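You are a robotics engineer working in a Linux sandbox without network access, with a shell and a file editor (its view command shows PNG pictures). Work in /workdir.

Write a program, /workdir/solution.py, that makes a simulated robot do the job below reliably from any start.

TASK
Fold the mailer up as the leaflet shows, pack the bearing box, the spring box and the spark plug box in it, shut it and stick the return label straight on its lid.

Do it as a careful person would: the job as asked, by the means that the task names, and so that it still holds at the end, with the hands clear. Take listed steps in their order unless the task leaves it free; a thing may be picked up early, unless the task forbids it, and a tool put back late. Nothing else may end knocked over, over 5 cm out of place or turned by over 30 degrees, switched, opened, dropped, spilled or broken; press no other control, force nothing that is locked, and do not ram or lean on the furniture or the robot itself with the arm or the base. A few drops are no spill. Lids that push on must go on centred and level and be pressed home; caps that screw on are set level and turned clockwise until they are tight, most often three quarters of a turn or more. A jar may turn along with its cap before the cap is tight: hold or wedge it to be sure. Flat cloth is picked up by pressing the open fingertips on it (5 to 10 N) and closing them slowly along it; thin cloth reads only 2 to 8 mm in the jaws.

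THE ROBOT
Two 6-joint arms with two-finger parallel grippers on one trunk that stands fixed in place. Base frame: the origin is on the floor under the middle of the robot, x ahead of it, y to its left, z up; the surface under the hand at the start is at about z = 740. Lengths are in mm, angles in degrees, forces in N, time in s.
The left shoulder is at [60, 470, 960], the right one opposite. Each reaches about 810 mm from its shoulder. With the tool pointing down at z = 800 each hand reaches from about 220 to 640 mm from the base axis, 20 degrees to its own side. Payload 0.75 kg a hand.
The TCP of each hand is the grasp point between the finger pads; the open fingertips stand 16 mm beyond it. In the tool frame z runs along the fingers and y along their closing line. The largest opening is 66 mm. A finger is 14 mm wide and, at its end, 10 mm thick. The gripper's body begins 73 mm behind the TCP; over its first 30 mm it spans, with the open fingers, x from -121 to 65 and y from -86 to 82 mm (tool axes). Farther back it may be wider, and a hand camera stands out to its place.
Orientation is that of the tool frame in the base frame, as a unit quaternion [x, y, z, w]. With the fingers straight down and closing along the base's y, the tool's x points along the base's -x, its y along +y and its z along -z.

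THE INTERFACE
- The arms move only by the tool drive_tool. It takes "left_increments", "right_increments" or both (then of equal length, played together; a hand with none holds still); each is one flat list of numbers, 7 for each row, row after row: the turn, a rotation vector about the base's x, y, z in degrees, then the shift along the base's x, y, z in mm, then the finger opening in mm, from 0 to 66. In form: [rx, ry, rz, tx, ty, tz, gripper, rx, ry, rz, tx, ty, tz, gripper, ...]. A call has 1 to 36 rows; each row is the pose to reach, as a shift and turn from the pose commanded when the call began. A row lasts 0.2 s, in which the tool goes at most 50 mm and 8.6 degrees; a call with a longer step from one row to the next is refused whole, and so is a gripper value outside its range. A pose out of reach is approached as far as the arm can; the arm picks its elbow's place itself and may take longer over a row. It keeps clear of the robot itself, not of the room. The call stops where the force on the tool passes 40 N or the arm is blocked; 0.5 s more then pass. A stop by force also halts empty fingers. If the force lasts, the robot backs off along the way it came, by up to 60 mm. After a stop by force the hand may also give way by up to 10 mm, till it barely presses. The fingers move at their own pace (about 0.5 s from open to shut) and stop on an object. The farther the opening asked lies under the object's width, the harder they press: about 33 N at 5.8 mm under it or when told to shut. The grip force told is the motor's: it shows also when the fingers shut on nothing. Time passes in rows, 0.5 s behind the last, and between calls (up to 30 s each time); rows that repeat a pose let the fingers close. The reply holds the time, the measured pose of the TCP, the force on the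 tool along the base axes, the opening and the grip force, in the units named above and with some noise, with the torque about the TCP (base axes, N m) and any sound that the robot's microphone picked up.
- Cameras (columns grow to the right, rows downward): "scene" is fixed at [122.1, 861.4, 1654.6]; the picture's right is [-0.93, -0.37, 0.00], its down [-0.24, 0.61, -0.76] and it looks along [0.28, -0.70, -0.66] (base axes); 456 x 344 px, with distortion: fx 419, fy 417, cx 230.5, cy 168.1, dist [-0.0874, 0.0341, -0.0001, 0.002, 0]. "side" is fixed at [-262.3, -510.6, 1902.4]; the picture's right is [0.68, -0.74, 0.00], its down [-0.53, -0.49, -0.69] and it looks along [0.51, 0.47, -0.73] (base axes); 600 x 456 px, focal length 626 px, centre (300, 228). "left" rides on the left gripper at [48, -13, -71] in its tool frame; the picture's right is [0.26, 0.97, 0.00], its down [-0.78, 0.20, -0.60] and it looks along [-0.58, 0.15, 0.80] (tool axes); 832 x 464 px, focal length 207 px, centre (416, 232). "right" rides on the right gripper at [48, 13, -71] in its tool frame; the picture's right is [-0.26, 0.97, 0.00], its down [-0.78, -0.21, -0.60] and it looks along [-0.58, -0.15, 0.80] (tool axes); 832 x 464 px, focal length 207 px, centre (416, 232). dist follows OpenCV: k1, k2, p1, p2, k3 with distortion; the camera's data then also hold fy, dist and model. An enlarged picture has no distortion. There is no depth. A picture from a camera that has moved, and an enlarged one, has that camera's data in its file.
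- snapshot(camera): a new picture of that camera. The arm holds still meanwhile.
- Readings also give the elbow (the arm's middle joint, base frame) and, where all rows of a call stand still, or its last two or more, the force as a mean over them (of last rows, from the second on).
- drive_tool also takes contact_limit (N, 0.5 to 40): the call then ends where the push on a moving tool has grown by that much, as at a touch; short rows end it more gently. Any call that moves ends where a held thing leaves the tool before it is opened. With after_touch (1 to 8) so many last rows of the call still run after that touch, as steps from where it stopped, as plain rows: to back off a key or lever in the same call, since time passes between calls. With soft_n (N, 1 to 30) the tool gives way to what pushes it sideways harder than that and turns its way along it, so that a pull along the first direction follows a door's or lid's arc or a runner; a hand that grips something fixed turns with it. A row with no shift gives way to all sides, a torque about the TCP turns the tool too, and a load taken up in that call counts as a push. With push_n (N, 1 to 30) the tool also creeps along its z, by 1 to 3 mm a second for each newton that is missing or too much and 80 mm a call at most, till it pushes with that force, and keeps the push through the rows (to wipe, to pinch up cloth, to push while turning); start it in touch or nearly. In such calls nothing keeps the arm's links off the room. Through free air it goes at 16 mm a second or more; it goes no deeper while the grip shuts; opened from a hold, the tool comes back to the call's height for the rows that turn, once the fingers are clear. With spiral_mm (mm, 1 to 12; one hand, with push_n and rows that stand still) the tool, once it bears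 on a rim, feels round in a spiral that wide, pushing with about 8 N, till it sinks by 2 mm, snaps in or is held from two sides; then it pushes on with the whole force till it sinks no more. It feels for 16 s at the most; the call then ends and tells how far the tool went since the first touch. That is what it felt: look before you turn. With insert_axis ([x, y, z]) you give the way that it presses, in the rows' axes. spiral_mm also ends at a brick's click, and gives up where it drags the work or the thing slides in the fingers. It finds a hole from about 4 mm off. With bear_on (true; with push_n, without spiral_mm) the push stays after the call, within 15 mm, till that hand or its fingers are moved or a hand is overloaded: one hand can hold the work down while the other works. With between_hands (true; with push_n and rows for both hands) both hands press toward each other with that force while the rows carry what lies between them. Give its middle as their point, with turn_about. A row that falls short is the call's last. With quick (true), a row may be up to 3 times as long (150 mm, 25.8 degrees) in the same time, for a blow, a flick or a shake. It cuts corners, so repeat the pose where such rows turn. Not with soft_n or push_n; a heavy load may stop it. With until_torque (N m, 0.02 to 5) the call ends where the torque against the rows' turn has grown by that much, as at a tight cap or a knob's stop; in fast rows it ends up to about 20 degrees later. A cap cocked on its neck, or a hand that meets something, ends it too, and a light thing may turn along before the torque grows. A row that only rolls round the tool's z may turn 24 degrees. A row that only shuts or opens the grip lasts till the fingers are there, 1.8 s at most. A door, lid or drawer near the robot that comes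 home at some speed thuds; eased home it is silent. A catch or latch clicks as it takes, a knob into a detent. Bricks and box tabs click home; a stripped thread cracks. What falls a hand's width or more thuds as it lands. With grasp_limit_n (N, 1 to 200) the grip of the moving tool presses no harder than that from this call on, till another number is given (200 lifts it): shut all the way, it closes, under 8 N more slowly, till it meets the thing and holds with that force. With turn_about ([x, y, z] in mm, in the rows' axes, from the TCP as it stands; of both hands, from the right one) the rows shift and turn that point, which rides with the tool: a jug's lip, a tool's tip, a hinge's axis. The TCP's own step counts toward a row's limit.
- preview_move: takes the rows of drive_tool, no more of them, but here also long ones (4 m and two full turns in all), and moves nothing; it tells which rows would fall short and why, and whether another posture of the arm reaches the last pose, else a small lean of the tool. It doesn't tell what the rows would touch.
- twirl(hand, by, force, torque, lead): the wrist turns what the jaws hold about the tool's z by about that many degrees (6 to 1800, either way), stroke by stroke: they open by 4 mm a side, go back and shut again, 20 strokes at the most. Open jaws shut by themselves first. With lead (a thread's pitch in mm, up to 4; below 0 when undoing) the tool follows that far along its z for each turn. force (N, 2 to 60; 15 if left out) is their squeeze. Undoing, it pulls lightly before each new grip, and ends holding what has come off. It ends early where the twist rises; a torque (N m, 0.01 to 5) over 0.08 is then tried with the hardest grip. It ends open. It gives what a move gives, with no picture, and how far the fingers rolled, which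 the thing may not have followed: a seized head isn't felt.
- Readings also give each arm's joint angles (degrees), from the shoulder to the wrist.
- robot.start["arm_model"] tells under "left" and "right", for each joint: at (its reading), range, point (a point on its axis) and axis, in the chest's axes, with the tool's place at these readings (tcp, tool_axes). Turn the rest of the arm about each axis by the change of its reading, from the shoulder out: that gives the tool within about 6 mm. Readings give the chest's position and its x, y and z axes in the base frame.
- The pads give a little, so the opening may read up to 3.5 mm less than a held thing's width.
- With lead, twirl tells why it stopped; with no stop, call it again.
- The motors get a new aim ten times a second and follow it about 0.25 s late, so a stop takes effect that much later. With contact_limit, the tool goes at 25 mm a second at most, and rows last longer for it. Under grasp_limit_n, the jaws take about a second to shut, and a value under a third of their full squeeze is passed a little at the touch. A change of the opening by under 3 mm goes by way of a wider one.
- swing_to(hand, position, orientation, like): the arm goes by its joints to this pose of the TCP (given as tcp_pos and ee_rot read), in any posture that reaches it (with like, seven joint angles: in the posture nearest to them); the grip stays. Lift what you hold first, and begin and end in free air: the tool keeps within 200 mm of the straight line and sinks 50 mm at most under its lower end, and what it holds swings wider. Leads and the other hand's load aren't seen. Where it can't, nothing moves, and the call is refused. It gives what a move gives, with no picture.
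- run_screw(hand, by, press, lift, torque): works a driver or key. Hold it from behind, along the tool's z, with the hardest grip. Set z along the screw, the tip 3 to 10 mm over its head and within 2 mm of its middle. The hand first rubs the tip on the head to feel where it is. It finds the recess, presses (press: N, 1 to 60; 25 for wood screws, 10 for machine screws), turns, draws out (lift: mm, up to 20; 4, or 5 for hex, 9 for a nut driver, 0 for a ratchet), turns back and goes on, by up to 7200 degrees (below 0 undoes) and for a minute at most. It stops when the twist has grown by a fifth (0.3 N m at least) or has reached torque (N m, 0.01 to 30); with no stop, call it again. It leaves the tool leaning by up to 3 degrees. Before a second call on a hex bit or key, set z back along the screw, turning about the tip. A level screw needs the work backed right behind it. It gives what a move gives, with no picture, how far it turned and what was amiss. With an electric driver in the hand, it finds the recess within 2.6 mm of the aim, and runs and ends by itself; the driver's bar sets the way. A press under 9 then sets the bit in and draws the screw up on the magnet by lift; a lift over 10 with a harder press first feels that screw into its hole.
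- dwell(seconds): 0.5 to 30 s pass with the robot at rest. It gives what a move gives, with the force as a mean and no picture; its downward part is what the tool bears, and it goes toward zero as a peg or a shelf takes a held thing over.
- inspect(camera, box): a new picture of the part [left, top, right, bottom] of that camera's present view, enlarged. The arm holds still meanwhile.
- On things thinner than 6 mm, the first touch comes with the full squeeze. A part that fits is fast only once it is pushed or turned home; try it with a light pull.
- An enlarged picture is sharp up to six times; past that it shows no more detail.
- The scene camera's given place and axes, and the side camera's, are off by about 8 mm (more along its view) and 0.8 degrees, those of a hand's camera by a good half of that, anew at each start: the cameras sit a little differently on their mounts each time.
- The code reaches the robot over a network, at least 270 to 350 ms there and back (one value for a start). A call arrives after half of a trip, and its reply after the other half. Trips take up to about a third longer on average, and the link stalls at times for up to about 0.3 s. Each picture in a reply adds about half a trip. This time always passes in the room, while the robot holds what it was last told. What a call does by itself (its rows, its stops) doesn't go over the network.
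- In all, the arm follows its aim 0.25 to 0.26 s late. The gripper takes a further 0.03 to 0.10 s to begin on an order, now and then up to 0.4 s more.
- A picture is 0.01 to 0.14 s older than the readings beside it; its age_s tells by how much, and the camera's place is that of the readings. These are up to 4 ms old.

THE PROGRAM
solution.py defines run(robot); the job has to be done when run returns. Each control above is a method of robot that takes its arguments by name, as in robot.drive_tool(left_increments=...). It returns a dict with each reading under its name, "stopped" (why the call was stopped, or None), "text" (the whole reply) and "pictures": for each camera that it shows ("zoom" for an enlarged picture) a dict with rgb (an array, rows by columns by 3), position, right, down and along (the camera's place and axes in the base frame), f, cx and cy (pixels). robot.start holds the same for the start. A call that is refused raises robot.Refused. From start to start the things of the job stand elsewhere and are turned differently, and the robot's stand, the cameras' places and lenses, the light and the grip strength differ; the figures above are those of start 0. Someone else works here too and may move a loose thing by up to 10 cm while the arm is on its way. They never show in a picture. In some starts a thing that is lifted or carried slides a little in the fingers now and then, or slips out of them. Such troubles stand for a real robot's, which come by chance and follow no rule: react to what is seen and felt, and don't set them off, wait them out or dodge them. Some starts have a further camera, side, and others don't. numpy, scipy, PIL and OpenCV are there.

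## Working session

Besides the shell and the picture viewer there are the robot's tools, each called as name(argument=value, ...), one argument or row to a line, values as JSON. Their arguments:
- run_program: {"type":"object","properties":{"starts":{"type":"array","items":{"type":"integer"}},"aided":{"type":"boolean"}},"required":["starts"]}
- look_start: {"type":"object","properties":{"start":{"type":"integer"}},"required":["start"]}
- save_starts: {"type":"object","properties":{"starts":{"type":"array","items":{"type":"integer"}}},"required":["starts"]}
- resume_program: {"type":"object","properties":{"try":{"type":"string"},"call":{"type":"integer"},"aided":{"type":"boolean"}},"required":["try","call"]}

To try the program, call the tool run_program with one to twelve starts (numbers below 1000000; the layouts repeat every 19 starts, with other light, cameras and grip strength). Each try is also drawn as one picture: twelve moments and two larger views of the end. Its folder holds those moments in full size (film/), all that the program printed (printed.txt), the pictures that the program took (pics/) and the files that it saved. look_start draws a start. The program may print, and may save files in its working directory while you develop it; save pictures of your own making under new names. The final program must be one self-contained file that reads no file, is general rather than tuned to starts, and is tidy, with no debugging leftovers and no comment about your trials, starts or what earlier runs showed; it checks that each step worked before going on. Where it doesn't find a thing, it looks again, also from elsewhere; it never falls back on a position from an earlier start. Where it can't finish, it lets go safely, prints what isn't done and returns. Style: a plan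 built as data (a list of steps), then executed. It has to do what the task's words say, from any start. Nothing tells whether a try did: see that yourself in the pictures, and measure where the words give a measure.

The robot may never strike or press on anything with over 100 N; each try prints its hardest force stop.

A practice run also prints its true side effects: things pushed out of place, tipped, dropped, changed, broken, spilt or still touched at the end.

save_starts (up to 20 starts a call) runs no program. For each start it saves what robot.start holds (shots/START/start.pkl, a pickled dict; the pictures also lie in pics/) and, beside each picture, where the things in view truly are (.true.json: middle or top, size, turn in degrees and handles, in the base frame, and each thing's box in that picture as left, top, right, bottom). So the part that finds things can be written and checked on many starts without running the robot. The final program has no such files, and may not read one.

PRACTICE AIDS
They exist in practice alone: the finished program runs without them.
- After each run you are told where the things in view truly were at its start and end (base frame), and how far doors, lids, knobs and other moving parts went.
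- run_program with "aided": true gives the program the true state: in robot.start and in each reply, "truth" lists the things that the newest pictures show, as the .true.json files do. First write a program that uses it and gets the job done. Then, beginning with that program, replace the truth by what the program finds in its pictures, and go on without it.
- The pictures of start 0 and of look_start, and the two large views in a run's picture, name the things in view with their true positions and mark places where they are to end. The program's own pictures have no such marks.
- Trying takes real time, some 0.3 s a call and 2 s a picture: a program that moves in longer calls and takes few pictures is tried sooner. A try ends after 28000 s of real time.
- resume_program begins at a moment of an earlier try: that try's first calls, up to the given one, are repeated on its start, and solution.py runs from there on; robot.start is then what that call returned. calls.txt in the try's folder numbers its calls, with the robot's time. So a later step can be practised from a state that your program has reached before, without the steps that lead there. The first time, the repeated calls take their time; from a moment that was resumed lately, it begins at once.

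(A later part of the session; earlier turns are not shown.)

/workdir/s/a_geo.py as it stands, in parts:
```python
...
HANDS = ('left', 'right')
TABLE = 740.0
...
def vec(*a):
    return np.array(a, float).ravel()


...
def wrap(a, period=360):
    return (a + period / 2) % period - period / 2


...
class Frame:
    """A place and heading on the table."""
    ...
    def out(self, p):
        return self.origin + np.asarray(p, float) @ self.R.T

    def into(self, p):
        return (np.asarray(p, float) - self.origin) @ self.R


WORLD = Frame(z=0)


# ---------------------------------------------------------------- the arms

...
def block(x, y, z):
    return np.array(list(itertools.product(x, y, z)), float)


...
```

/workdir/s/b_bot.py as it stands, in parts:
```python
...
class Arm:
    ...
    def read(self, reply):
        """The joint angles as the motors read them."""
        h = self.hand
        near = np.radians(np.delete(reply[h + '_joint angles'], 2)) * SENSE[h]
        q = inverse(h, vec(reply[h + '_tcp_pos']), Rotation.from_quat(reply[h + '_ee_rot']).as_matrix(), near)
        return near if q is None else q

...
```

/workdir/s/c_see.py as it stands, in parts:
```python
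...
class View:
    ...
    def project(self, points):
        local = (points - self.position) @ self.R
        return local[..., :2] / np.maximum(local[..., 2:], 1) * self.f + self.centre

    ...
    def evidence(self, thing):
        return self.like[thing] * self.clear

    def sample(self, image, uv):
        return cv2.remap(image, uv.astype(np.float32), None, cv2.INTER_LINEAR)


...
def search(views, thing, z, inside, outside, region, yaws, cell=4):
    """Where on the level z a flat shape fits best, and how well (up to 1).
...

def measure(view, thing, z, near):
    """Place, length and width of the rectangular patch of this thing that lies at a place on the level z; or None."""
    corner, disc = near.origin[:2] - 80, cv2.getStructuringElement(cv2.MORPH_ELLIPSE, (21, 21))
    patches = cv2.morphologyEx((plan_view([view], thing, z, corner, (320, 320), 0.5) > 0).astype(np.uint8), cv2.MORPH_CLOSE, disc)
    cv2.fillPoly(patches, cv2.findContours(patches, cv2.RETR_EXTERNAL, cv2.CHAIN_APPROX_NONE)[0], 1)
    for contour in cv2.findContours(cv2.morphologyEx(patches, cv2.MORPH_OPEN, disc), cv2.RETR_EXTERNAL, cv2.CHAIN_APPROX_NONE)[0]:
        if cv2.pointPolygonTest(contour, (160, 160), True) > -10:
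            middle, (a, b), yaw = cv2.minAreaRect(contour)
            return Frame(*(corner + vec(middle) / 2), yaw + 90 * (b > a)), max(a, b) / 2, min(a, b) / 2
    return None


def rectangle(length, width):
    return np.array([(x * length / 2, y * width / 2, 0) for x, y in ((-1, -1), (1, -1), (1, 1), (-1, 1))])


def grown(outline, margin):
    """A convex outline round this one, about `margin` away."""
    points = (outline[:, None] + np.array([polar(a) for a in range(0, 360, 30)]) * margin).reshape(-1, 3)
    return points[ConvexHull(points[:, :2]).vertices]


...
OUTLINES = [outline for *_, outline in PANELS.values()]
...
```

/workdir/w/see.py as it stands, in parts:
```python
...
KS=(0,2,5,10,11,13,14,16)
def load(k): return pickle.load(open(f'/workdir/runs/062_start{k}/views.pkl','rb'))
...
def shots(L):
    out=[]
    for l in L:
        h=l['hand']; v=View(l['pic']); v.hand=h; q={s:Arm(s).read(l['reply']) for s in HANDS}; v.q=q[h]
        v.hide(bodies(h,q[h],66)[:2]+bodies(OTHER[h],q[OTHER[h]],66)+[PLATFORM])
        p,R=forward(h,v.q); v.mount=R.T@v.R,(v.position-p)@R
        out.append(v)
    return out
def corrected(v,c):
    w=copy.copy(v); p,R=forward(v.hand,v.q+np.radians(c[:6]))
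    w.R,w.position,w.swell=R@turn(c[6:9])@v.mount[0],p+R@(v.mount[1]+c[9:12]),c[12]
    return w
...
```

```bash
cd /workdir && cat s/e_pack.py s/f_label.py s/x_dev.py s/x_run.py s/x_steps.py w/mk.py
```

```text
# ---------------------------------------------------------------- packing and shutting

BOXES = {'bearing box': (54, 54, 19), 'spring box': (75, 46, 18), 'spark plug box': (88, 24, 22)}
SLOTS = {'bearing box': (-41, 7, 0), 'spring box': (45, -7, 0), 'spark plug box': (4, 0, 7)}
BOX_GRIP = aim(lean(-16, 0), X)


class Packing(Folding):

    def grip_height(self, name):
        return BOXES[name][2] - 12

    def pick(self, name, place):
        """Lift a box that lies at this place, its length along x."""
        p = vec(0, 0, self.grip_height(name))
        places = [Frame(*place.origin[:2], place.yaw + a) for a in range(0, 360, 90 if name == 'bearing box' else 180)]
        place = max(places, key=lambda f: leeway(inverse('left', f.out(p + Z * TIP), f.R @ BOX_GRIP)))
        self.m.go(place, {'left': [Key(p + Z * 90, BOX_GRIP, 66, swing=True), Key(p + Z * 25), Key(p, rows=3), Key(p, grip=0, rows=4),
                                   Key(rows=2), Key(p + Z * 110)]})

    def pack(self, name):
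        x, tilt, drop = SLOTS[name]
        width = BOXES[name][1]
        R = turn(Y * tilt) @ turn(Z * 90) @ BOX_GRIP
        p = vec(x, 4, CARD + self.grip_height(name) + drop + abs(sind(tilt)) * width / 2)
        above = vec(x / 2, -4, 105)
        self.m.go(self.mailer, {'left': [Key((-300, -50, 130), R, swing=True), Key(above), Key(p + (-x / 10, 0, 25)), Key(p, rows=4)]},
                  carrying=True)
        self.check()
        self.go(left=[Key(rows=1), Key(grip=width + 7, rows=3), Key(rows=1), Key(p + (-x / 8, 0, 30), rows=3), Key(above), Key((-250, -40, 130))])
        self.check()

    def fold_wing(self, hand, angle=146):
        s, wing = SIDE[hand], f'{hand} wing'
        poses = {0: (1, 27, -4), 80: (-15, 42, -5), 156: (-25, 36, -15)}

        def key(a, flex=1, **how):
            return self.bear(wing, {'back': 88, 'lid': self.angles['lid'] + 6 * flex * cosd(a) * min(a / 15, 1), wing: a},
                             (s * 132, 176), slant(*along(a, poses), s), force=3, **how)
        start = key(0, gap=10)
        self.go(**{hand: [Key(start.p + (s * 60, 0, 30), start.R, 0, swing=True), Key(start.p + (s * 20, 0, 10)), start]
                   + [key(a) for a in np.linspace(0, angle, 12)]})
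        self.check()
        self.m.wait(15)
        end = key(80, 0, gap=12)
        self.go(**{hand: [key(a, 0, gap=2, rows=1) for a in np.linspace(angle, 85, 8)] + [end, Key(end.p + (s * 60, 0, 30))]})
        self.check()

    def steady(self, hand):
        """Press on top of a side wall, clear of the lid and its wing."""
        s = SIDE[hand]
        p, R = vec(s * 103, 0, 67.5), aim(lean(s * 38, 0), -s * X)
        return [Key(p + (s * 90, -20, 80), R, 0, swing=True), Key(p + (s * 8, 0, 25)), Key(p + Z * 3, rows=3),
                Key(p, push=(-s * 4, 0, -24), rows=4)]

    def tuck_key(self, lid, tuck, reach, force, tilt, grip, side=0, gap=0, rows=2):
        """The front fingertip bears on the tuck, `reach` from its hinge; the other one stands over the lid."""
        back = np.interp(tuck, (75, 95), (91, 84.5))
        Rf, tf = fold_up({'back': back, 'lid': lid + 90 - back, 'tuck': tuck})['tuck']
        R, normal = aim(lean(side, tilt), -X), Rf[:, 2]
        front = -np.sign(R[1, 1])
        edge = vec(5 * np.tanh(8 * normal @ R[:, 0]), front * (grip / 2 + 7 * np.clip(front * 8 * normal @ R[:, 1], 0, 1)), 0)
        return Key(Rf @ vec(np.interp(lid, (0, 50), (20, 42)), 229.5 + reach, -gap) + tf, R, grip, normal * force, rows, edge)

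    def shut_with(self, table):
        self.both('left', [self.tuck_key(*row) for (a, _), (b, n) in zip(table, table[1:]) for row in np.linspace(a, b, n + 1)[1:]], -4 * X)

    def look(self):
        self.m.wait(0.5)
        self.check(('right', 'scene'))

    def crease_tuck(self):
        """Slip the jaws over the tuck and turn them about its hinge."""
        def key(a, grip, back=0, rows=2, swing=False):
            Rf, tf = fold_up({'back': 90, 'lid': self.angles['lid'], 'tuck': a})['tuck']
            body = Rf @ polar(122 - a * 0.15)
            return Key(Rf @ vec(22, 240, CARD / 2) + tf + body * back, aim(body, -X), grip, rows=rows, swing=swing)
        self.go(left=[key(0, 44, 75, None, True), key(0, 44, rows=5), key(0, 7, rows=3)] + [key(a, 7) for a in np.linspace(0, 94, 11)])
        self.look()
        self.m.wait(4)
        self.go(left=[key(a, 7, rows=1) for a in np.linspace(88, 52, 8)] + [key(52, 30, rows=3), key(52, 30, 75, 4)])
        self.look()

    def close_lid(self):
        rest = self.angles['tuck']
        start = self.tuck_key(0, rest, 35, 0, 5, 66, -28, gap=15, rows=None)
        self.go(left=[Key(start.p + (0, -25, 45), start.R, 66, at=start.at), start])
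        self.shut_with([((0, rest, 35, 0, 5, 66, -28), 0), ((13, 64, 35, 2.5, 0, 66, -26), 3), ((30, 74, 34, 3.5, -12, 66, -24), 3)])
        self.look()

    def tuck_in(self):
        path = [((30, 74, 34, 3.5, -12, 66, -24), 0), ((45, 90, 33, 5, -24, 48, -22), 3),
                ((55, 107, 33, 6, -30, 37, -22), 3), ((69, 103, 32, 4.5, -28, 37, -22), 3)]
        for i in range(3):
            self.shut_with(path[i:i + 2])
            self.look()

    def lid_key(self, lid, tilt, grip, force=1, drag=0, gap=0, rows=2):
        """The rear fingertip bears on the lid."""
        Rf, tf = fold_up({'back': 86, 'lid': lid + 4})['lid']
        R = aim(lean(-22, tilt), -X)
        return Key(Rf @ vec(42, 204, -gap) + tf, R, grip, Rf[:, 2] * force + Rf[:, 1] * drag, rows, (0, np.sign(R[1, 1]) * grip / 2, 0))

    def press_lid(self):
        self.both('left', [self.lid_key(71, -12, 44, rows=3), self.lid_key(74, -5, 66, rows=3)], -4 * X)
        self.look()
        self.both('left', [self.lid_key(a, -5, 66, 3) for a in (79, 84, 89)] + [self.lid_key(91, -5, 66, 12, 5, rows=4)], -4 * X)
        self.look()
        self.m.wait(15)
        self.both('left', [self.lid_key(90, -5, 66, 0), self.lid_key(90, -5, 66, 0, gap=10), self.lid_key(90, -5, 66, 0, gap=60)], -4 * X)
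        self.go(left=[self.parked('left')], right=self.release('right')[:3] + [self.parked('right')])
        self.check()


# ---------------------------------------------------------------- the label

LID_TOP = 65.0


class Labelling(Packing):
    """Poses on the label are in its frame: y from the free end, which is gripped, toward the end on the feeder."""

    def label_key(self, shift=(0, 0, 0), grip=0, back=0, tilt=21, **how):
        askew, camera = self.label_grip
        body = polar(askew - 90, tilt)
        return Key(vec(askew * 0.4, -27, 0) + shift + body * back, aim(body, polar(askew) * camera), grip, **how)

    def peel_label(self):
        key = self.label_key
        self.m.go(self.label, {'right': [key((0, 0, 30), 26, 60, swing=True), key((0, 0, 0), 26, 30), key((0, -3, 0), 26, rows=4)]})
        self.check(('right',))
        self.m.go(self.label, {'right': [key(rows=5), key(rows=2)]})
        self.check(('right', 'side'))
        self.m.go(self.label, {'right': [key((0, 0, 8), rows=3), key((0, 3, 25), rows=5)]}, carrying=True)
        self.check(('right', 'side'))
        self.m.go(self.label, {'right': [key((0, 8, 50), rows=6), key((0, 5, 90), rows=6)]}, carrying=True)
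        self.check(('right', 'side'))

    def lay_label(self):
        key = self.label_key
        spot = Frame(*self.mailer.out((20, 0, 0))[:2], self.mailer.yaw, TABLE + LID_TOP)
        self.m.go(spot, {'right': [key((0, 0, 90)), key((0, 3, 45))]}, carrying=True)
        self.m.go(spot, {'left': [Key((-60, 10, 60), aim(lean(-30, 0), -X), 0, swing=True)]})
        self.check(('left', 'side'))
        self.m.go(spot, {'right': [key((0, 3, 28), rows=4)]}, carrying=True)
        self.check(('left',))
        self.m.go(spot, {'right': [key((0, 1, 12), rows=6)]}, carrying=True)
        self.check(('left',))
        self.m.go(spot, {'left': [Key((0, 22, 20)), Key((0, 22, 2), rows=3), Key(push=-Z * 8, rows=3)]})
        self.check(('left', 'right'))
        self.m.go(spot, {'right': [key((0, 1, 16), 10, rows=3), key((0, 1, 16), 10, 10, rows=5)]})
        self.check(('left', 'right'))
        self.m.go(spot, {'right': [key((0, 1, 8), 10, 32, rows=6)]})
        self.check(('left', 'right'))
        self.m.go(spot, {'right': [key((0, 0, 80), 10, 40)], 'left': [Key(rows=2), Key((0, 22, 15)), Key((-60, 10, 60))]})
        self.check(('left', 'side'))

# ---- dev harness
import pickle, sys
np.set_printoptions(precision=1, suppress=True, linewidth=200)
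CAL={0:[[.8,.44,-.56,-.96,2.9,-.3],[.12,.2,-.14,-.06,.78,-1.0]],13:[[.63,-.13,-.01,-1.37,.07,1.2],[1.22,.15,.03,-2.66,-2.07,2.3]]}
def logs(d):
    out=[]
    with open(d+'/log.pkl','rb') as f:
        while True:
            try: out.append(pickle.load(f))
            except EOFError: return out
TN={'front wall':'front','back wall':'back','lid':'lid','tuck flap':'tuck'}
for _h in HANDS: TN.update({f'{_h} {a}':f'{_h} {b}' for a,b in (('outer wall','outer'),('wall top','top'),('inner wall','inner'),('front ear','front ear'),('back ear','back ear'),('lid wing','wing'))})
def true_angles(T): return {TN[t['name'][7:]]:t['now'] for t in T if 'now' in t and t['name'][7:] in TN}
def short(A): return ' '.join(f"{''.join(w[0] for w in n.split()) if ' ' in n else n}={a:.0f}" for n,a in A.items() if abs(a)>=1.5)
class DevMotion(Motion):
    verbose=True; expect=None
    def start(s,k):
        s.c0=pickle.load(open(f'/workdir/shots/{k}/start.pkl','rb'))['pictures']; s.angles={}
        if s.reply['time']>0:
            d='/workdir/runs/'+RESUME[0]; t=float([l.split()[1] for l in open(d+'/calls.txt') if l.split()[0]==str(RESUME[1])][0])
            l=min([l for l in logs(d) if 'state' in l],key=lambda l:abs(l['r']['time']-t)); assert abs(l['r']['time']-t)<3
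            for h in HANDS: s.arms[h].__dict__.update(l['state'][h])
            s.M=Frame(*l['M']); s.angles=l['angles']
        else:
            for h,o in zip(HANDS,CAL[k]): s.arms[h].offset=np.radians(o); s.settle(h)
    def rec(s,**k):
        with open('log.pkl','ab') as f: pickle.dump(dict(state={h:dict(a.__dict__) for h,a in s.arms.items()},M=(*s.M.origin[:2],s.M.yaw),angles=s.angles,r={k:v for k,v in s.reply.items() if k not in('pictures','arm_model')},**k),f)
    def go(s,frame,keys,**o):
        try: Motion.go(s,frame,keys,**o)
        finally:
            s.rec()
            if s.verbose: print(f"t{s.reply['time']:.0f}",*[f"{h[0]}{frame.into(s.measured(h)[0]).round().astype(int).tolist()} e{(frame.R.T@(s.measured(h)[0]-s.arms[h].tips()[0])).round().astype(int).tolist()}".replace(', ',',')+(f" g{s.opening(h):.0f}" if s.opening(h)>1 else '') for h in keys if keys[h]],*[l for l in s.reply['text'].split('\n') if not l.startswith(('left_','right_','chest','time','stops so')) and 'joints allow' not in l and 'of its own' not in l ])
    def see(s,cams=('side','scene'),P=(0,20,50),half=190,pose=False):
        T={}
        for cam in cams:
            if cam in HANDS: r=s.robot.snapshot(camera=cam)
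            else:
                c=s.c0[cam]; Q=s.M.out(P)-c['position']; z=Q@c['along']; u,v=c['cx']+c['f']*(Q@c['right'])/z,c['cy']+c['f']*(Q@c['down'])/z; d=half*c['f']/z; H,W=c['rgb'].shape[:2]; dx=d*W/H
                r=s.robot.inspect(camera=cam,box=[int(round(x)) for x in (max(0,u-dx),max(0,v-d),min(W,u+dx),min(H,v+d))])
            s.reply={**s.reply,**r}; T.update({t['name']:t for t in r['truth']}); s.rec(pic=r['pictures'],cam=cam)
        A=true_angles(T.values()); s.angles={**s.angles,**A}; m=T.get('mailer')
        if pose and m:
            src,dst=[(0,0)],[m['centre'][:2]]; pl=fold_up(s.angles)
            for t in T.values():
                n=TN.get(t['name'][7:])
                if n and n.split()[-1] in('outer','inner','top','front','back','lid') :
                    R,tt=pl[n]; o=PANELS[n][3]; c=(o.min(0)+o.max(0))/2
                    if n.endswith('inner'): c[0]=np.sign(c[0])*204.3
                    src.append((R@c+tt)[:2]); dst.append(t['centre'][:2])
            a,b=np.array(src)@[1,1j],np.array(dst)@[1,1j]; z=((b-b.mean())*np.conj(a-a.mean())).sum(); z/=abs(z); o=b.mean()-z*a.mean()
            s.M=Frame(o.real-s.bias[0],o.imag-s.bias[1],np.degrees(np.angle(z))); s.rec()
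        print('   ',short(A),'|',(m['centre'],m['yaw'],m['tilt']) if m else '',np.r_[s.M.origin[:2],s.M.yaw] if pose else '')
        return T
    bias=(3.8,-.7)


class DevJob(Labelling):
    def __init__(s, robot, k):
        s.m = DevMotion(robot); s.m.M = Frame(*{0: (370.2, -21.1, -84), 13: (330.6, 15.8, -88.24)}[k]); s.m.start(k)
    mailer = property(lambda s: s.m.M, lambda s, v: setattr(s.m, 'M', v))
    angles = property(lambda s: s.m.angles)
    label = Frame(554 - 3.8, -312 + .7, -120, 815); label_grip = (30, -1)
    def check(s, cams=('side', 'scene'), **k):
        T = s.m.see(cams, **k)
        if s.step >= 57: print('   ', [(t['centre'], t['yaw'], t['tilt'], t['size'], t['foot_top_z']) for n, t in T.items() if 'label' in n])
    step = 0
    def locate(s): s.m.see(('side', 'scene'), pose=True)
    def move(s, *a): s.drag(Frame(*a), [(203, 0), (-203, 0)])
    def park(s, *hands): s.go(**{h: [s.parked(h)] for h in hands})
    def take(s, h, *a): s.go(**{h: s.clamp(h, *a), OTHER[h]: [s.parked(OTHER[h])]})
    def drop(s, h): s.go(**{h: s.unclamp(h)})
    def leave(s, h): s.go(**{h: s.release(h)})
    def lean_on(s, h): s.go(**{h: s.steady(h)})
    def fetch(s, name):
        t = s.m.see(('side', 'scene'), P=(-400, 100, 0), half=250)[name]
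        s.pick(name, Frame(t['centre'][0] - 3.8, t['centre'][1] + .7, t['yaw'])); s.pack(name)
    def stage(s, name, x, y):
        T = s.m.see(('side', 'scene'), half=330); t = T[name]; c = vec(*t['centre'][:2], 746) - (3.8, -.7, 0)
        R = min((aim(Z, polar(t['yaw'] + k)) for k in (0, 180)), key=lambda R: abs(inverse('left', c + Z * TIP, R)[5]))
        d = vec(x, y, 746)
        s.m.go(WORLD, dict(left=[Key(c + Z * 90, R, 66, swing=True), Key(c), Key(c, grip=0, rows=4), Key(c, rows=2), Key(c + Z * 70), Key(d + Z * 70), Key(d), Key(d, grip=66, rows=3), Key(d + Z * 90)]))
def run(robot):
    j = DevJob(robot, START)
    if FROM: j.locate()
    for i, (name, *args) in list(enumerate(STEPS))[FROM:TO]:
        print('==', i, name, *args); j.step = i; j.m.rec(step=i)
        try: getattr(j, name)(*args)
        except Failed as e: print('FAILED', e); j.check(('side', 'scene')); return
    j.m.rec(step=i + 1)
DevJob.hold_at = lambda s, h, spot, tilt, cam: s.go(**{h: s.hold(h, spot, tilt, cam), OTHER[h]: [s.parked(OTHER[h])]})
START = 0
STEPS = [('stage', 'spring box', 400, 440), ('stage', 'spark plug box', 500, 470), ('move', 355, 50, -69), ('park', 'left', 'right'), ('locate',),
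         ('front_wall',), ('back_wall',), ('set_back_wall',), ('set_front_wall',), ('leave', 'right'), ('park', 'left', 'right'), ('locate',),
         ('move', 370, 20, -92), ('park', 'left', 'right'), ('locate',),
         ('take', 'left'), ('fold_ear', 'right', 'front'), ('fold_ear', 'right', 'back'), ('drop', 'left'), ('locate',),
         ('take', 'right'), ('fold_ear', 'left', 'front'), ('fold_ear', 'left', 'back'), ('nudge_back_wall', 'left'), ('locate',),
         ('hook_side', 'left'), ('raise_side', 'left'), ('roll_side', 'left'), ('seat_side', 'left'), ('drop', 'right'), ('locate',),
         ('take', 'left'), ('hook_side', 'right'), ('raise_side', 'right'), ('roll_side', 'right'), ('seat_side', 'right'), ('drop', 'left'), ('locate',),
         ('fetch', 'bearing box'), ('fetch', 'spring box'), ('fetch', 'spark plug box'), ('locate',),
         ('take', 'left', 32, 12), ('fold_wing', 'right'), ('park', 'right'), ('drop', 'left'), ('locate',),
         ('take', 'right', 28, 8), ('fold_wing', 'left'), ('park', 'left'), ('drop', 'right'), ('locate',),
         ('lean_on', 'right'), ('crease_tuck',), ('close_lid',), ('tuck_in',), ('press_lid',), ('peel_label',), ('lay_label',),
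]
import sys,pickle,glob,os
# usage: mk.py FROM TO [run]
fr,to=int(sys.argv[1]),int(sys.argv[2]); head=f'FROM,TO={fr},{to}\n'
if len(sys.argv)>3:
    d=glob.glob('/workdir/runs/'+sys.argv[3]+'*')[0]; L=[]
    with open(d+'/log.pkl','rb') as f:
        while True:
            try: L.append(pickle.load(f))
            except EOFError: break
    t=[l['r']['time'] for l in L if l.get('step')==fr][0]
    c=min([(abs(float(l.split()[1])-t),int(l.split()[0])) for l in open(d+'/calls.txt') if l[0].isdigit()])[1]
    head+=f'RESUME=({os.path.basename(d)!r},{c})\n'; print('resume',os.path.basename(d),c)
parts=[p for p in sorted(glob.glob('/workdir/s/[a-w]_*.py'))]+['/workdir/s/x_dev.py','/workdir/s/x_steps.py','/workdir/s/x_run.py']
open('/workdir/solution.py','w').write(head+''.join(open(p).read() for p in parts))
```

```bash
cd /workdir && for f in w/see.py w/exp.py w/dry.py w/t.py w/t4.py s/x_dry.py w/mont.py; do echo "#### $f"; cat $f; done
```

```text
#### w/see.py
import sys,pickle,time
for f in ('a_geo','b_bot','c_see'): exec(open(f'/workdir/s/{f}.py').read())
np.set_printoptions(precision=1, suppress=True, linewidth=200)
KS=(0,2,5,10,11,13,14,16)
def load(k): return pickle.load(open(f'/workdir/runs/062_start{k}/views.pkl','rb'))
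PLATFORM=block((-150,PLATFORM_EDGE),(-620,620),(770,PLATFORM_TOP))
def bodies(h,q,g):
    p,R,pts,_=chain(h,q); p=p+R[:,2]*TIP
    return [p+V@R.T for V in gripper_parts(g)]+[np.vstack([a+block((-40,40),(-40,40),(-40,40)) for a in pts[i:i+2]]) for i in (1,2)]
def shots(L):
    out=[]
    for l in L:
        h=l['hand']; v=View(l['pic']); v.hand=h; q={s:Arm(s).read(l['reply']) for s in HANDS}; v.q=q[h]
        v.hide(bodies(h,q[h],66)[:2]+bodies(OTHER[h],q[OTHER[h]],66)+[PLATFORM])
        p,R=forward(h,v.q); v.mount=R.T@v.R,(v.position-p)@R
        out.append(v)
    return out
def corrected(v,c):
    w=copy.copy(v); p,R=forward(v.hand,v.q+np.radians(c[:6]))
    w.R,w.position,w.swell=R@turn(c[6:9])@v.mount[0],p+R@(v.mount[1]+c[9:12]),c[12]
    return w
SIG=vec([1.5]*6+[.45]*3+[3]*3+[.5])
def calibrate(V,reaches=(40,28,20,14,10,7,5,3,2,2),pre=np.zeros(26)):
    cor=lambda x:[corrected(v,x[13*HANDS.index(v.hand):][:13]) for v in V]
    P,sc=search(cor(pre),'mailer',TABLE,OUTLINES,[grown(o,30) for o in OUTLINES],((200,560),(-250,200)),range(0,360,5),8)
    def model(x): return Shape(Frame(*(P.origin[:2]+x[26:28]),P.yaw+x[28]),{}),cor(x[:26]+pre)
    x,sd,hit=align(model,np.r_[SIG,SIG,30,30,8],reaches)
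    return P,sc,x,sd,hit,model(x)
def draw(v,l,S,z=1):
    im=l['pic']['rgb'][:,:,::-1].copy(); im[v.clear==0]//=2; im=cv2.resize(im,None,fx=z,fy=z)
    _,_,uv,n,ln,oc=S.rim(v)
    for p,d,o in zip((uv+.5)*z-.5,n,oc): cv2.line(im,tuple((p*16).astype(int)),tuple(((p+d*2*z)*16).astype(int)),(255,0,255) if o else (0,255,0),1,cv2.LINE_AA,4)
    return im
#### w/exp.py
import pickle
def gaze(h,eye,target,side):
    R=aim(vec(eye)-target,side)@turn(Y*14)
    return Key(vec(eye)-R@vec(48,SIDE[h]*13,-87),R,66,swing=True)
FAR=[(340,260,360,-90),(500,300,260,-40),(420,290,280,165),(510,270,260,70)]
NEAR=[(265,30,290,-95),(250,30,285,136),(290,135,320,20),(260,75,305,-40)]
def eyes(h,e,B): return [gaze(h,(e[0],-SIDE[h]*e[1],TABLE+e[2]),B,polar(-SIDE[h]*e[3]))]
def tour(B):
    yield {'left':eyes('left',(400,330,420,180),vec(480,250,740)),'right':eyes('right',(400,330,420,180),vec(480,-250,740))}
    for l,r in list(zip(FAR,NEAR))+list(zip(NEAR[::-1],FAR[::-1])): yield {'left':eyes('left',l,B),'right':eyes('right',r,B)}
    yield {h:eyes(h,FAR[0],B) for h in HANDS}
def run(robot):
    m=Motion(robot); T={t['name']:t for t in robot.start['truth']}
    for h in HANDS: m.settle(h)
    log=[]
    def snap(h,tag):
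        r=robot.snapshot(camera=h); T.update({t['name']:t for t in r['truth']})
        log.append(dict(tag=tag,hand=h,pic=r['pictures'][h],reply={k:v for k,v in m.reply.items() if k not in('pictures','arm_model')},truth=dict(T)))
        pickle.dump(log,open('views.pkl','wb'))
    B=vec(375,0,740)
    for i,k in enumerate(tour(B)):
        try: m.go(WORLD,k)
        except Failed as e: print(i,'FAILED',e); continue
        m.wait(.5)
        for h in HANDS: snap(h,i)
    for n in BOXES:
        t=T[n]; places=[Frame(*t['centre'][:2],t['yaw']+a) for a in (0,180)]
        R=aim(lean(-16,0),X); p=Z*110
        F=max(places,key=lambda f:leeway(inverse('left',f.out(p+Z*TIP),f.R@R)))
        try: m.go(F,{'left':[Key(p,R,66,swing=True)]}); m.wait(.5); snap('left',n)
        except Failed as e: print(n,e)
    t=T['return label']; F=Frame(*t['centre'][:2],t['yaw'],815)
    try: m.go(F,{'right':[gaze('right',(0,-30,170),vec(0,0,0),-Y)]}); m.wait(.5); snap('right','label')
    except Failed as e: print('label',e)
    print({n:(t['centre'],t['yaw']) for n,t in T.items() if 'leaf' in n})
#### w/dry.py
import sys
for f in ('a_geo','b_bot','d_fold','e_pack','f_label','x_dry'): exec(open(f'/workdir/s/{f}.py').read())
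class Job(Labelling):
    def __init__(s): s.m=DryMotion(); s.mailer=s.m.M=Frame(*HOME)
    def check(s,*a,**k): pass
j=Job(); m=j.m
def ang(h,H,u,n,off=0,lo=0,hi=180):
    def f(m):
        p=j.where(h)[0]-vec(H); a=np.degrees(np.arctan2(p[2],p@u-9))%360
        return {n:np.clip(a,lo,hi)} if a<200 and np.linalg.norm(p[[0,1,2]]*(abs(u)+Z))<off else {}
    return f
def qof(h,p,R,at=(0,0,0)):
    M=j.mailer; R=M.R@R; return inverse(h,M.out(p)-R@vec(at)-R[:,2]*TIP,R)
def search(f,x0,sd,n=400,seed=0):
    "maximise f (returns dict of clearances) by a soft minimum"
    r=np.random.default_rng(seed)
    def val(x):
        d=f(x)
        return -1e3 if d is None else -4*np.log(np.exp(-np.clip(list(d.values()),-40,60)/4).sum())
    x=vec(x0); v=val(x); s=1.
    for i in range(n):
        y=x+r.normal(size=len(x))*sd*s*(r.random(len(x))<.6); w=val(y)
        if w>v: x,v=y,w
        s=max(.12,1-i/n)
    d=f(x); print(x.round(0),round(v,1),[(k,round(c)) for k,c in sorted(d.items(),key=lambda i:i[1])[:6]] if d else None); return x
#### w/t.py
exec(open('/workdir/w/dry.py').read())
j.angles=m.angles
# the angles follow the keys
_k=Flap.key; cur={}
def key(s,a,*x,**k):
    r=_k(s,a,*x,**k); r.a=cur['f'](a); return r
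Flap.key=key
_b=Folding.bear
def bear(s,panel,angles,*x,**k):
    r=_b(s,panel,angles,*x,**k); r.a=dict(angles); return r
Folding.bear=bear
_r=Arm.route
def route(s,frame,keys):
    out=[]; q0,p0,g0=s.q,s.push,s.grip
    for k in keys:
        rows=_r(s,frame,[k]); s.q,s.push,s.grip=rows[-1]; out+=rows
        if hasattr(k,'a'): cur.setdefault('rows',{})[len(out)-1]=k.a
    s.q,s.push,s.grip=q0,p0,g0
    return out
Arm.route=route
_go=DryMotion.go
def go(s,frame,keys,**o):
    cur['rows']={}; cur['i']=0
    def ex(m):
        i=cur['i']; cur['i']+=1; R=cur['rows']
        return {n:np.interp(i,list(R),[v.get(n,0) for v in R.values()]) for n in R[min(R)]} if R and i>=min(R) else {}
    s.expect=ex; _go(s,frame,keys,**o)
DryMotion.go=go
def at(*a): j.mailer=m.M=Frame(*a)
#### w/t4.py
exec(open('/workdir/w/see.py').read())
CAL=pickle.load(open('w/cal.pkl','rb'))
BOXES = {'bearing box': (54, 54, 19), 'spring box': (75, 46, 18), 'spark plug box': (88, 24, 22)}
for k in KS:
    L=load(k); V=shots(L); x=CAL[k]; W=[corrected(v,x[13*HANDS.index(v.hand):][:13]) for v in V]; T=L[-1]['truth']
    P,sc=search(W[:20],'mailer',TABLE,OUTLINES,[grown(o,30) for o in OUTLINES],((200,560),(-250,200)),[T['mailer']['yaw']],2); bias=(P.origin-T['mailer']['centre'])*(1,1,0)
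    print(k,round(sc,2),bias[:2])
    def rep(n,F,per): return (F.origin-bias-T[n]['centre'])[:2].round().tolist(),round(wrap(F.yaw-T[n]['yaw'],per),1)
    for n,(a,b,h) in BOXES.items():
        per=90 if a==b else 180
        F,sc=search(W[:20],n,TABLE+h*.8,[rectangle(a,b)],[rectangle(a+40,b+40)],((200,850),(-100,650)),range(0,per,6)); o=[n,round(sc,2),*rep(n,F,per)]
        for l,w in zip(L,W):
            if l['tag']==n:
                F2,sc=search([w],n,TABLE+h*.8,[rectangle(a,b)],[rectangle(a+40,b+40)],((F.origin[0]-130,F.origin[0]+130),(F.origin[1]-130,F.origin[1]+130)),range(0,per,6))
                r=measure(w,n,TABLE+h/2,F2); o+=['|',round(sc,2),*rep(n,r[0],per),round(r[1]),round(r[2])]
        print('   ',*o)
    n='return label'; F,sc=search(W[:20],'paper',815,[rectangle(70,80)],[rectangle(110,120)],((250,720),(-540,-170)),range(-150,-30,4)); o=[n,round(sc,2),*rep(n,F,180)]
    for i in (1,-1):
        if i==1 or L[-1]['tag']=='label': r=measure(W[i],'paper',815,F); r[0].yaw-=90; o+=['|',*rep(n,r[0],180),round(r[1]),round(r[2])]
    print('   ',*o)
    F,sc=search(W[:20],'paper',TABLE,[rectangle(420,16)+Y*8],[rectangle(480,40)-Y*4],((540,850),(-200,300)),range(-110,-69,2))
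    print('    leaflet',round(sc,2),F.origin[:2],F.yaw,(Frame(*T['mailer leaflet']['centre'][:2],T['mailer leaflet']['yaw']).out((0,-96,0))+bias)[:2] if 'mailer leaflet' in T else '')
#### s/x_dry.py
# offline checker: import after exec of parts
import pickle
np.set_printoptions(precision=1, suppress=True, linewidth=200)
def _samples(poly):
    P=[a+(b-a)*t for a,b in zip(poly,np.roll(poly,-1,0)) for t in np.linspace(0,1,int(np.linalg.norm(b-a)/4)+1,endpoint=False)]
    lo,hi=poly.min(0),poly.max(0)
    P+=[(x,y,1.5) for x in np.arange(lo[0],hi[0],7) for y in np.arange(lo[1],hi[1],7) if cv2.pointPolygonTest(poly[:,:2].astype(np.float32),(float(x),float(y)),False)>0]
    return np.array(P)
SAMP={n:_samples(p[3]) for n,p in PANELS.items()}
_G={}
PN=['fing','fing','rail','cube','d405','wrist']
def gmodel(g):
    g=round(g/2)*2
    if g not in _G:
        out=[]
        for V in gripper_parts(g):
            H=ConvexHull(V); E={tuple(sorted((s[i],s[i-1]))) for s in H.simplices for i in range(3)}
            P=np.array([V[a]+(V[b]-V[a])*t for a,b in E for t in np.linspace(0,1,int(np.linalg.norm(V[a]-V[b])/12)+2)])
            out.append((np.unique(H.equations.round(5),axis=0),P,V))
        _G[g]=out
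    return _G[g]
def clear(state,M,angles,skip=()):
    "state: {hand:(q,grip)} -> {(hand,part,thing):distance}"
    out={}; placed=fold_up(angles); W={}
    cards={n:M.out(SAMP[n]@R.T+t) for n,(R,t) in placed.items()}
    for h,(q,g) in state.items():
        p,R,pts,_=chain(h,q); p=p+R[:,2]*TIP; W[h]=(p,R,gmodel(g),pts); out[h,'joint','limit']=leeway(q)
    for h,(p,R,G,pts) in W.items():
        loc={n:(P-p)@R for n,P in cards.items()}
        for (E,P,V),pn in zip(G,PN):
            def put(k,d): out[h,pn,k]=min(d,out.get((h,pn,k),1e9))
            for n,L in loc.items():
                if pn=='fing' and cards[n][:,2].max()<TABLE+4: continue
                put(n,(L@E[:,:3].T+E[:,3]).max(1).min()-1.5)
            Q=p+P@R.T
            if pn!='fing': put('table',Q[:,2].min()-TABLE)
            put('platform',np.maximum(Q[:,0]-178,Q[:,2]-836).min()); put('leaflet',(635+.25*(Q[:,2]-TABLE)-Q[:,0]).min())
            if h=='left' and 'right' in W:
                p2,R2,G2,pts2=W['right']; L=(Q-p2)@R2
                for (E2,P2,V2),pn2 in zip(G2,PN):
                    put('R'+pn2,max((L@E2[:,:3].T+E2[:,3]).max(1).min(),-99)); put('R'+pn2,((p2+P2@R2.T-p)@R@E[:,:3].T+E[:,3]).max(1).min())
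        F=pts[2]+(pts[3]-pts[2])*np.linspace(0,1,8)[:,None]
        out[h,'arm','platform']=np.maximum(F[:,0]-178,F[:,2]-836).min()-42
    return out
def picture(state,M,angles,s=.75):
    views=[(X,-Y,Z),(X,-Z,-Y),(Y,-Z,X)]; ims=[]
    for k,(a,b,d) in enumerate(views):
        im=np.full((int((480 if k==0 else 330)*s),int(620*s),3),255,np.uint8); o=np.array([310,300 if k<2 else 300])*s
        items=[(p[3]@R.T+t,(90,150,200)) for (n,p),(R,t) in zip(PANELS.items(),fold_up(angles).values())]
        items.append((M.into(block((100,178),(-300,400),(773,836))),(200,200,200)))
        for h,(q,g) in state.items():
            p,R=forward(h,q); p=p+R[:,2]*TIP
            items+=[(M.into(p+V@R.T),(90,200,90) if h=='left' else (220,140,110)) for V in gripper_parts(g)]
        for P,c in sorted(items,key=lambda i:(i[0]@d).mean()):
            uv=(np.c_[P@a,P@b]*s+o).astype(np.int32)
            if c!=(90,150,200): uv=cv2.convexHull(uv)
            ov=im.copy(); cv2.fillPoly(ov,[uv],c); im=cv2.addWeighted(ov,.55,im,.45,0); cv2.polylines(im,[uv],True,(0,0,0),1)
        ims.append(im)
    return np.vstack(ims)
class DryMotion(Motion):
    def __init__(s):
        s.arms={h:Arm(h) for h in HANDS}; s.time=0; s.worst={}; s.shots=[]; s.angles={}; s.M=None; s.expect=None; s.n=0; s.limit=12
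        for h,a in s.arms.items():
            a.q=inverse(h,vec(330,-SIDE[h]*300,960),aim(Z,-X)); a.push=np.zeros(3); a.grip=0
    def go(s,frame,keys,**o):
        routes={h:s.arms[h].route(frame,k) for h,k in keys.items() if k}; n=max(map(len,routes.values())); worst={}; s.n+=1
        for i in range(n):
            for h,r in routes.items(): a=s.arms[h]; a.q,a.push,a.grip=r[min(i,len(r)-1)]
            if s.expect: s.angles.update(s.expect(s))
            st={h:(a.q,a.grip) for h,a in s.arms.items()}
            if s.limit>-50:
                for k,d in clear(st,s.M,s.angles).items():
                    if d<worst.get(k,(s.limit,))[0]: worst[k]=(d,i)
        s.time+=n*.2+.9; s.shots.append((st,s.M,dict(s.angles)))
        if s.limit>-50: print(f"#{len(s.shots)-1} n{n}",' '.join(f"{k[0][0]}.{k[1]}/{k[2].replace('right ','r').replace('left ','l')}={d:.0f}@{i}" for k,(d,i) in sorted(worst.items(),key=lambda x:x[1][0])[:7]))
    def measured(s,h): return s.arms[h].tips()
    def wait(s,t): s.time+=t
    def draw(s,idx,f='/workdir/w/a.png'): cv2.imwrite(f,np.hstack([picture(*s.shots[i]) for i in idx]))
#### w/mont.py
import sys, cv2, numpy as np
def mont(files, out, cols=3, scale=1.0, labels=None):
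    ims=[cv2.imread(f) if isinstance(f,str) else f for f in files]
    if scale!=1: ims=[cv2.resize(i,None,fx=scale,fy=scale,interpolation=cv2.INTER_AREA if scale<1 else cv2.INTER_CUBIC) for i in ims]
    h=max(i.shape[0] for i in ims); w=max(i.shape[1] for i in ims)
    rows=(len(ims)+cols-1)//cols
    M=np.zeros((rows*h,cols*w,3),np.uint8)
    for k,i in enumerate(ims):
        r,c=divmod(k,cols); M[r*h:r*h+i.shape[0],c*w:c*w+i.shape[1]]=i
        l=labels[k] if labels else (files[k].split('/')[-1] if isinstance(files[k],str) else str(k))
        cv2.putText(M,l,(c*w+3,r*h+14),0,0.45,(0,255,255),1)
    cv2.imwrite(out,M)
if __name__=='__main__':
    mont(sys.argv[4:],sys.argv[1],int(sys.argv[2]),float(sys.argv[3]))
```

```bash
cd /workdir && cat > w/lay.py <<'E'
import json,glob,numpy as np
def layout(k):
    T={}
    for f in glob.glob(f'/workdir/shots/{k}/pics/*.true.json'):
        d=json.load(open(f))
        for t in (d if isinstance(d,list) else d.get('things',d.get('truth',[]))): T[t['name']]=t
    return T
if __name__=='__main__':
  for k in range(19):
    T=layout(k)
    print(k,*[f"{s}({T[n]['centre'][0]:.0f},{T[n]['centre'][1]:.0f},{T[n]['yaw']:.0f})" for s,n in (('M','mailer'),('b','bearing box'),('g','spring box'),('y','spark plug box'),('L','return label'),('F','mailer leaflet')) if n in T])
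  print([n for n in T if not n.startswith('mailer ')])
E
python3 w/lay.py
cat > w/t5.py <<'E'
exec(open('/workdir/w/see.py').read())
CAL=pickle.load(open('w/cal.pkl','rb')); ims=[]
for k in KS:
    L=load(k)
    if L[-1]['tag']!='label': continue
    v=shots(L[-1:])[0]; w=corrected(v,CAL[k][13:26]); c=vec(L[-1]['truth']['return label']['centre'])
    x,y=np.meshgrid(c[0]-80+np.arange(320)*.5,c[1]-80+np.arange(320)*.5); uv=w.project(np.dstack([x,y,x*0+815]))
    a=w.sample(L[-1]['pic']['rgb'][:,:,::-1].copy(),uv); b=((w.sample(w.like['paper'],uv)+1)*127).astype(np.uint8)
    ims.append(np.vstack([a,np.dstack([b]*3)]))
cv2.imwrite('w/a.png',cv2.resize(np.hstack(ims),None,fx=.75,fy=.75))
E
python3 w/t5.py
```

```text
0 M(374,-22,-84) b(595,392,-48) g(424,280,48) y(605,232,101) L(554,-312,-120)
1 M(310,23,-80) b(428,274,-46) g(553,358,2) y(565,244,173) L(598,-316,-78)
2 M(342,-66,-107) b(541,364,-149) g(575,189,-44) y(460,235,104) L(635,-400,-129)
3 M(281,66,-81) b(438,456,-156) g(596,275,117) y(418,329,-141) L(402,-305,-61)
4 M(346,52,-113) b(511,381,169) g(602,274,-28) y(310,335,-79) L(436,-357,-66)
5 M(465,20,106) b(551,372,-24) g(332,302,6) y(670,286,-102) L(440,-383,-73)
6 M(350,54,-74) b(527,413,84) g(377,371,9) y(436,281,-114) L(469,-239,-91)
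7 M(341,-58,-72) b(378,350,80) g(603,205,-155) y(318,221,16) L(500,-309,-90)
8 M(330,39,-86) b(405,373,-7) g(446,529,155) y(294,346,39) L(451,-312,-82)
9 M(279,47,-91) b(337,500,116) g(511,237,-91) y(479,423,7) L(451,-361,-86)
10 M(357,-96,-59) b(501,156,104) g(437,379,136) y(444,259,20) L(602,-296,-93)
11 M(246,-76,-119) b(331,279,108) g(352,372,-70) y(444,228,161) L(454,-435,-50)
12 M(317,3,-93) b(303,391,-157) g(586,172,45) y(491,305,15) L(517,-401,-120)
13 M(329,16,-89) b(503,439,165) g(468,249,-161) y(594,366,-113) L(452,-254,-103)
14 M(368,41,-100) b(742,273,-8) g(505,355,-138) y(387,374,79) L(590,-357,-81)
15 M(443,-13,72) b(290,376,149) g(511,294,-65) y(377,242,160) L(596,-289,-100)
16 M(350,-137,-94) b(463,213,100) g(658,266,122) y(309,340,-133) L(480,-356,-91)
17 M(353,51,-76) b(294,352,91) g(506,366,135) y(387,300,-41) L(576,-278,-108)
18 M(283,-32,-73) b(305,370,-114) g(391,259,-121) y(497,241,178) L(314,-453,-83)
['mailer', 'bearing box', 'spring box', 'spark plug box', 'return label']
```

View /workdir/w/a.png

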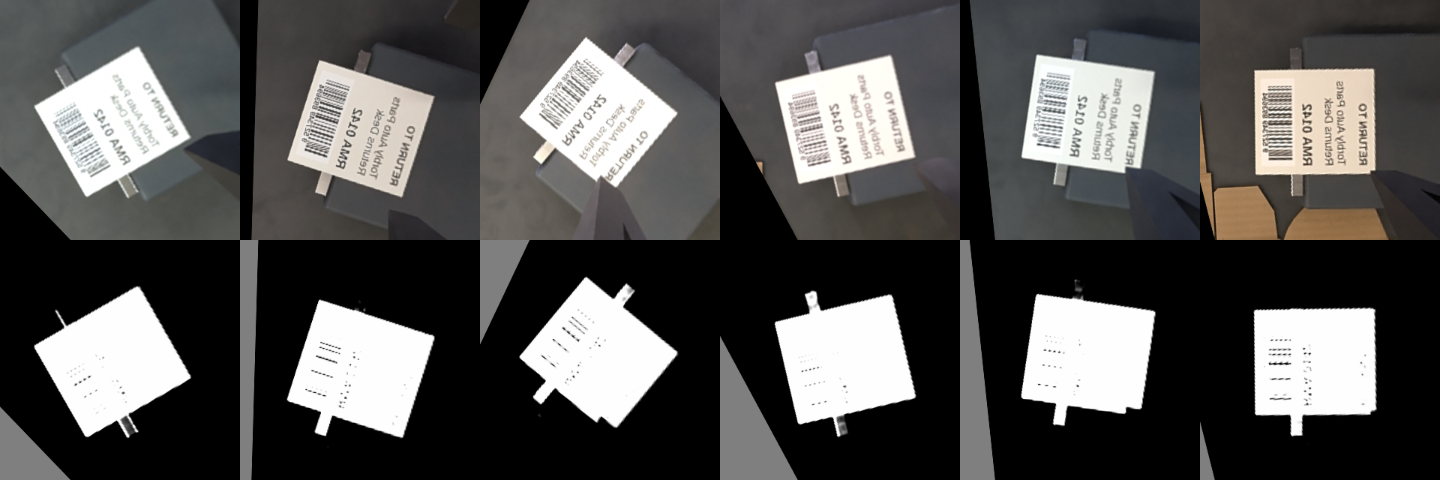

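```bash
cd /workdir && python3 - <<'E'
s=open('s/c_see.py').read()
a=s.index('def measure(view'); b=s.index('def rectangle(')
s=s[:a]+'''def measure(views, thing, body, place):
    """Fit the outline of a convex body that lies near this place; also tells the share of its outline that is seen."""
    for reach in (12, 8, 5, 4):
        edges, steps = [], np.linspace(-reach, reach, 25)
        for view in views:
            ring = ConvexHull(view.project(place.out(body))).vertices
            points = np.vstack([np.linspace(a, b, 13)[1:-1] for a, b in zip(body[ring], body[np.roll(ring, -1)])])
            uv = view.project(place.out(points))
            ahead = np.repeat(uv[1::11] - uv[::11], 11, 0)
            normal = ahead[:, ::-1] * (1, -1) / np.linalg.norm(ahead, axis=1, keepdims=True)
            seen = view.sample(view.evidence(thing), uv[:, None] + normal[:, None] * steps[:, None])
            found = (seen[:, :6].mean(1) > 0.3) & (seen[:, -3:].mean(1) < -0.3)
            edges.append((points, uv + normal * seen.mean(1)[:, None] * reach, normal, found))

        def errors(x):
            return np.concatenate([(((view.project(place.moved(*x[:3]).out(points)) - uv) * normal).sum(1) + x[3]) * found
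                                   for view, (points, uv, normal, found) in zip(views, edges)] + [x * (0.02, 0.02, 0.02, 0.3)])
        fit = least_squares(errors, np.zeros(4), loss='cauchy', f_scale=reach / 6)
        place = place.moved(*fit.x[:3])
    return place, np.mean((abs(fit.fun[:-4]) < 2) & np.concatenate([e[-1] for e in edges]))


'''+s[b:]
open('s/c_see.py','w').write(s)
s=open('s/a_geo.py').read()
s=s.replace('''        return (np.asarray(p, float) - self.origin) @ self.R
''','''        return (np.asarray(p, float) - self.origin) @ self.R

    def moved(self, x=0, y=0, yaw=0, z=0):
        """The frame that lies at this place and heading in this one."""
        x, y, z = self.out((x, y, z))
        return Frame(x, y, self.yaw + yaw, z)
''')
open('s/a_geo.py','w').write(s)
E
cat > w/t4.py <<'E'
exec(open('/workdir/w/see.py').read())
CAL=pickle.load(open('w/cal.pkl','rb'))
BOXES = {'bearing box': (54, 54, 19), 'spring box': (75, 46, 18), 'spark plug box': (88, 24, 22)}
for k in KS:
    L=load(k); V=shots(L); x=CAL[k]; W=[corrected(v,x[13*HANDS.index(v.hand):][:13]) for v in V]; T=L[-1]['truth']
    P,sc=search(W[:20],'mailer',TABLE,OUTLINES,[grown(o,30) for o in OUTLINES],((200,560),(-250,200)),[T['mailer']['yaw']],2); bias=(P.origin-T['mailer']['centre'])*(1,1,0)
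    print(k,round(sc,2),bias[:2])
    def rep(n,F,per): return (F.origin-bias-T[n]['centre'])[:2].round(1).tolist(),round(wrap(F.yaw-T[n]['yaw'],per),1)
    for n,(a,b,h) in BOXES.items():
        per=90 if a==b else 180
        F,sc=search(W[:20],n,TABLE+h*.8,[rectangle(a,b)],[rectangle(a+40,b+40)],((200,850),(-100,650)),range(0,per,6)); o=[n,round(sc,2),*rep(n,F,per)]
        for l,w in zip(L,W):
            if l['tag']==n:
                F2,sc=search([w],n,TABLE+h*.8,[rectangle(a,b)],[rectangle(a+40,b+40)],((F.origin[0]-130,F.origin[0]+130),(F.origin[1]-130,F.origin[1]+130)),range(0,per,6))
                r=measure([w],n,block((-a/2,a/2),(-b/2,b/2),(0,h)),F2); o+=['|',round(sc,2),*rep(n,r[0],per),round(r[1],2)]
        print('   ',*o)
    n='return label'; F,sc=search(W[:20],'paper',815,[rectangle(70,80)],[rectangle(110,120)],((250,720),(-540,-170)),range(-150,-30,4)); o=[n,round(sc,2),*rep(n,F,180)]
    for i in (1,-1):
        if i==1 or L[-1]['tag']=='label': r=measure([W[i]],'paper',rectangle(70,80),F.moved(z=75)); o+=['|',*rep(n,r[0],180),round(r[1],2)]
    print('   ',*o)
E
python3 w/t4.py
```

```text
0 0.88 [-6.  0.]
    bearing box 0.53 [-5.0, 0.0] 0.0 | 0.59 [-2.0, 1.5] 0.2 1.0
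    spring box 0.63 [-2.0, 0.0] 0.0 | 0.63 [-2.0, 0.1] 0.3 1.0
    spark plug box 0.65 [-3.0, 0.0] -5.0 | 0.69 [-1.9, 1.0] 0.2 1.0
    return label 0.87 [-2.0, 0.0] 2.0 | [-0.2, 1.8] 0.2 0.98 | [0.6, 1.0] 0.2 0.98
2 0.87 [ 4. -2.]
    bearing box 0.55 [-5.0, -14.0] -31.0 | 0.62 [0.5, -1.2] -0.5 1.0
    spring box 0.66 [-3.0, -3.0] 2.0 | 0.64 [-0.6, -2.8] -0.2 1.0
    spark plug box 0.73 [-4.0, -1.0] -2.0 | 0.71 [-1.1, -1.7] -0.1 1.0
    return label 0.84 [-1.0, -2.0] 3.0 | [-3.5, 0.0] -0.4 0.95
5 0.86 [-3.  4.]
    bearing box 0.58 [-4.0, 4.0] 0.0 | 0.63 [-4.5, 1.1] 1.1 1.0
    spring box 0.63 [-5.0, -2.0] 0.0 | 0.66 [-3.7, -1.1] 1.0 1.0
    spark plug box 0.63 [-3.0, 6.0] 0.0
    return label 0.7 [1.0, 3.0] -1.0 | [2.8, 1.7] 0.8 0.95 | [3.1, 1.5] 0.9 0.98
10 0.85 [5. 0.]
    bearing box 0.69 [-2.0, 0.0] -2.0 | 0.77 [0.1, 1.3] -0.3 1.0
    spring box 0.62 [-2.0, 1.0] 2.0 | 0.63 [-1.3, 2.2] 0.4 1.0
    spark plug box 0.72 [-1.0, 1.0] -2.0 | 0.73 [0.1, 1.4] -0.1 0.98
    return label 0.86 [-1.0, 0.0] 3.0 | [-0.7, 1.4] -0.1 0.95
11 0.73 [ 2. -2.]
    bearing box 0.61 [-1.0, -5.0] -6.0 | 0.67 [-1.9, -0.6] 0.1 1.0
    spring box 0.66 [-2.0, -2.0] -2.0 | 0.63 [-1.6, 0.1] -0.2 1.0
    spark plug box 0.69 [-2.0, -2.0] 1.0 | 0.75 [-2.4, -1.4] -1.0 1.0
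    return label 0.59 [-2.0, 1.0] 0.0 | [-3.0, -0.8] -0.5 0.95 | [-3.3, -1.3] -0.3 0.89
13 0.86 [3. 2.]
    bearing box 0.64 [-10.0, -21.0] -3.0 | 0.59 [-2.7, -0.6] 0.5 1.0
    spring box 0.64 [-3.0, -3.0] -7.0 | 0.63 [-2.1, -1.8] 0.1 1.0
    spark plug box 0.7 [-5.0, 4.0] -1.0 | 0.65 [-2.0, -0.4] 0.3 1.0
    return label 0.81 [-1.0, 0.0] -3.0 | [-0.0, -2.3] 0.0 0.95 | [0.1, -2.4] -0.1 0.98
14 0.79 [10. -3.]
    bearing box 0.49 [-32.0, -10.0] 26.0
    spring box 0.61 [1.0, 0.0] 0.0 | 0.66 [-1.1, -1.6] -0.0 1.0
    spark plug box 0.79 [-1.0, 1.0] -1.0 | 0.73 [-1.4, -0.3] -0.0 1.0
    return label 0.82 [-6.0, 0.0] -1.0 | [-5.0, 0.0] -0.7 0.98 | [-4.8, -0.7] -0.6 0.95
16 0.87 [-4.  1.]
    bearing box 0.66 [-3.0, -2.0] -10.0 | 0.64 [-1.1, -0.2] 0.6 1.0
    spring box 0.62 [2.0, 5.0] 10.0 | 0.67 [-0.4, -0.5] -0.1 1.0
    spark plug box 0.67 [-5.0, -1.0] -5.0 | 0.69 [-1.8, -0.3] -0.6 1.0
    return label 0.84 [2.0, -1.0] 1.0 | [0.3, 0.6] 0.5 0.98 | [0.4, 0.0] 0.4 0.93
```

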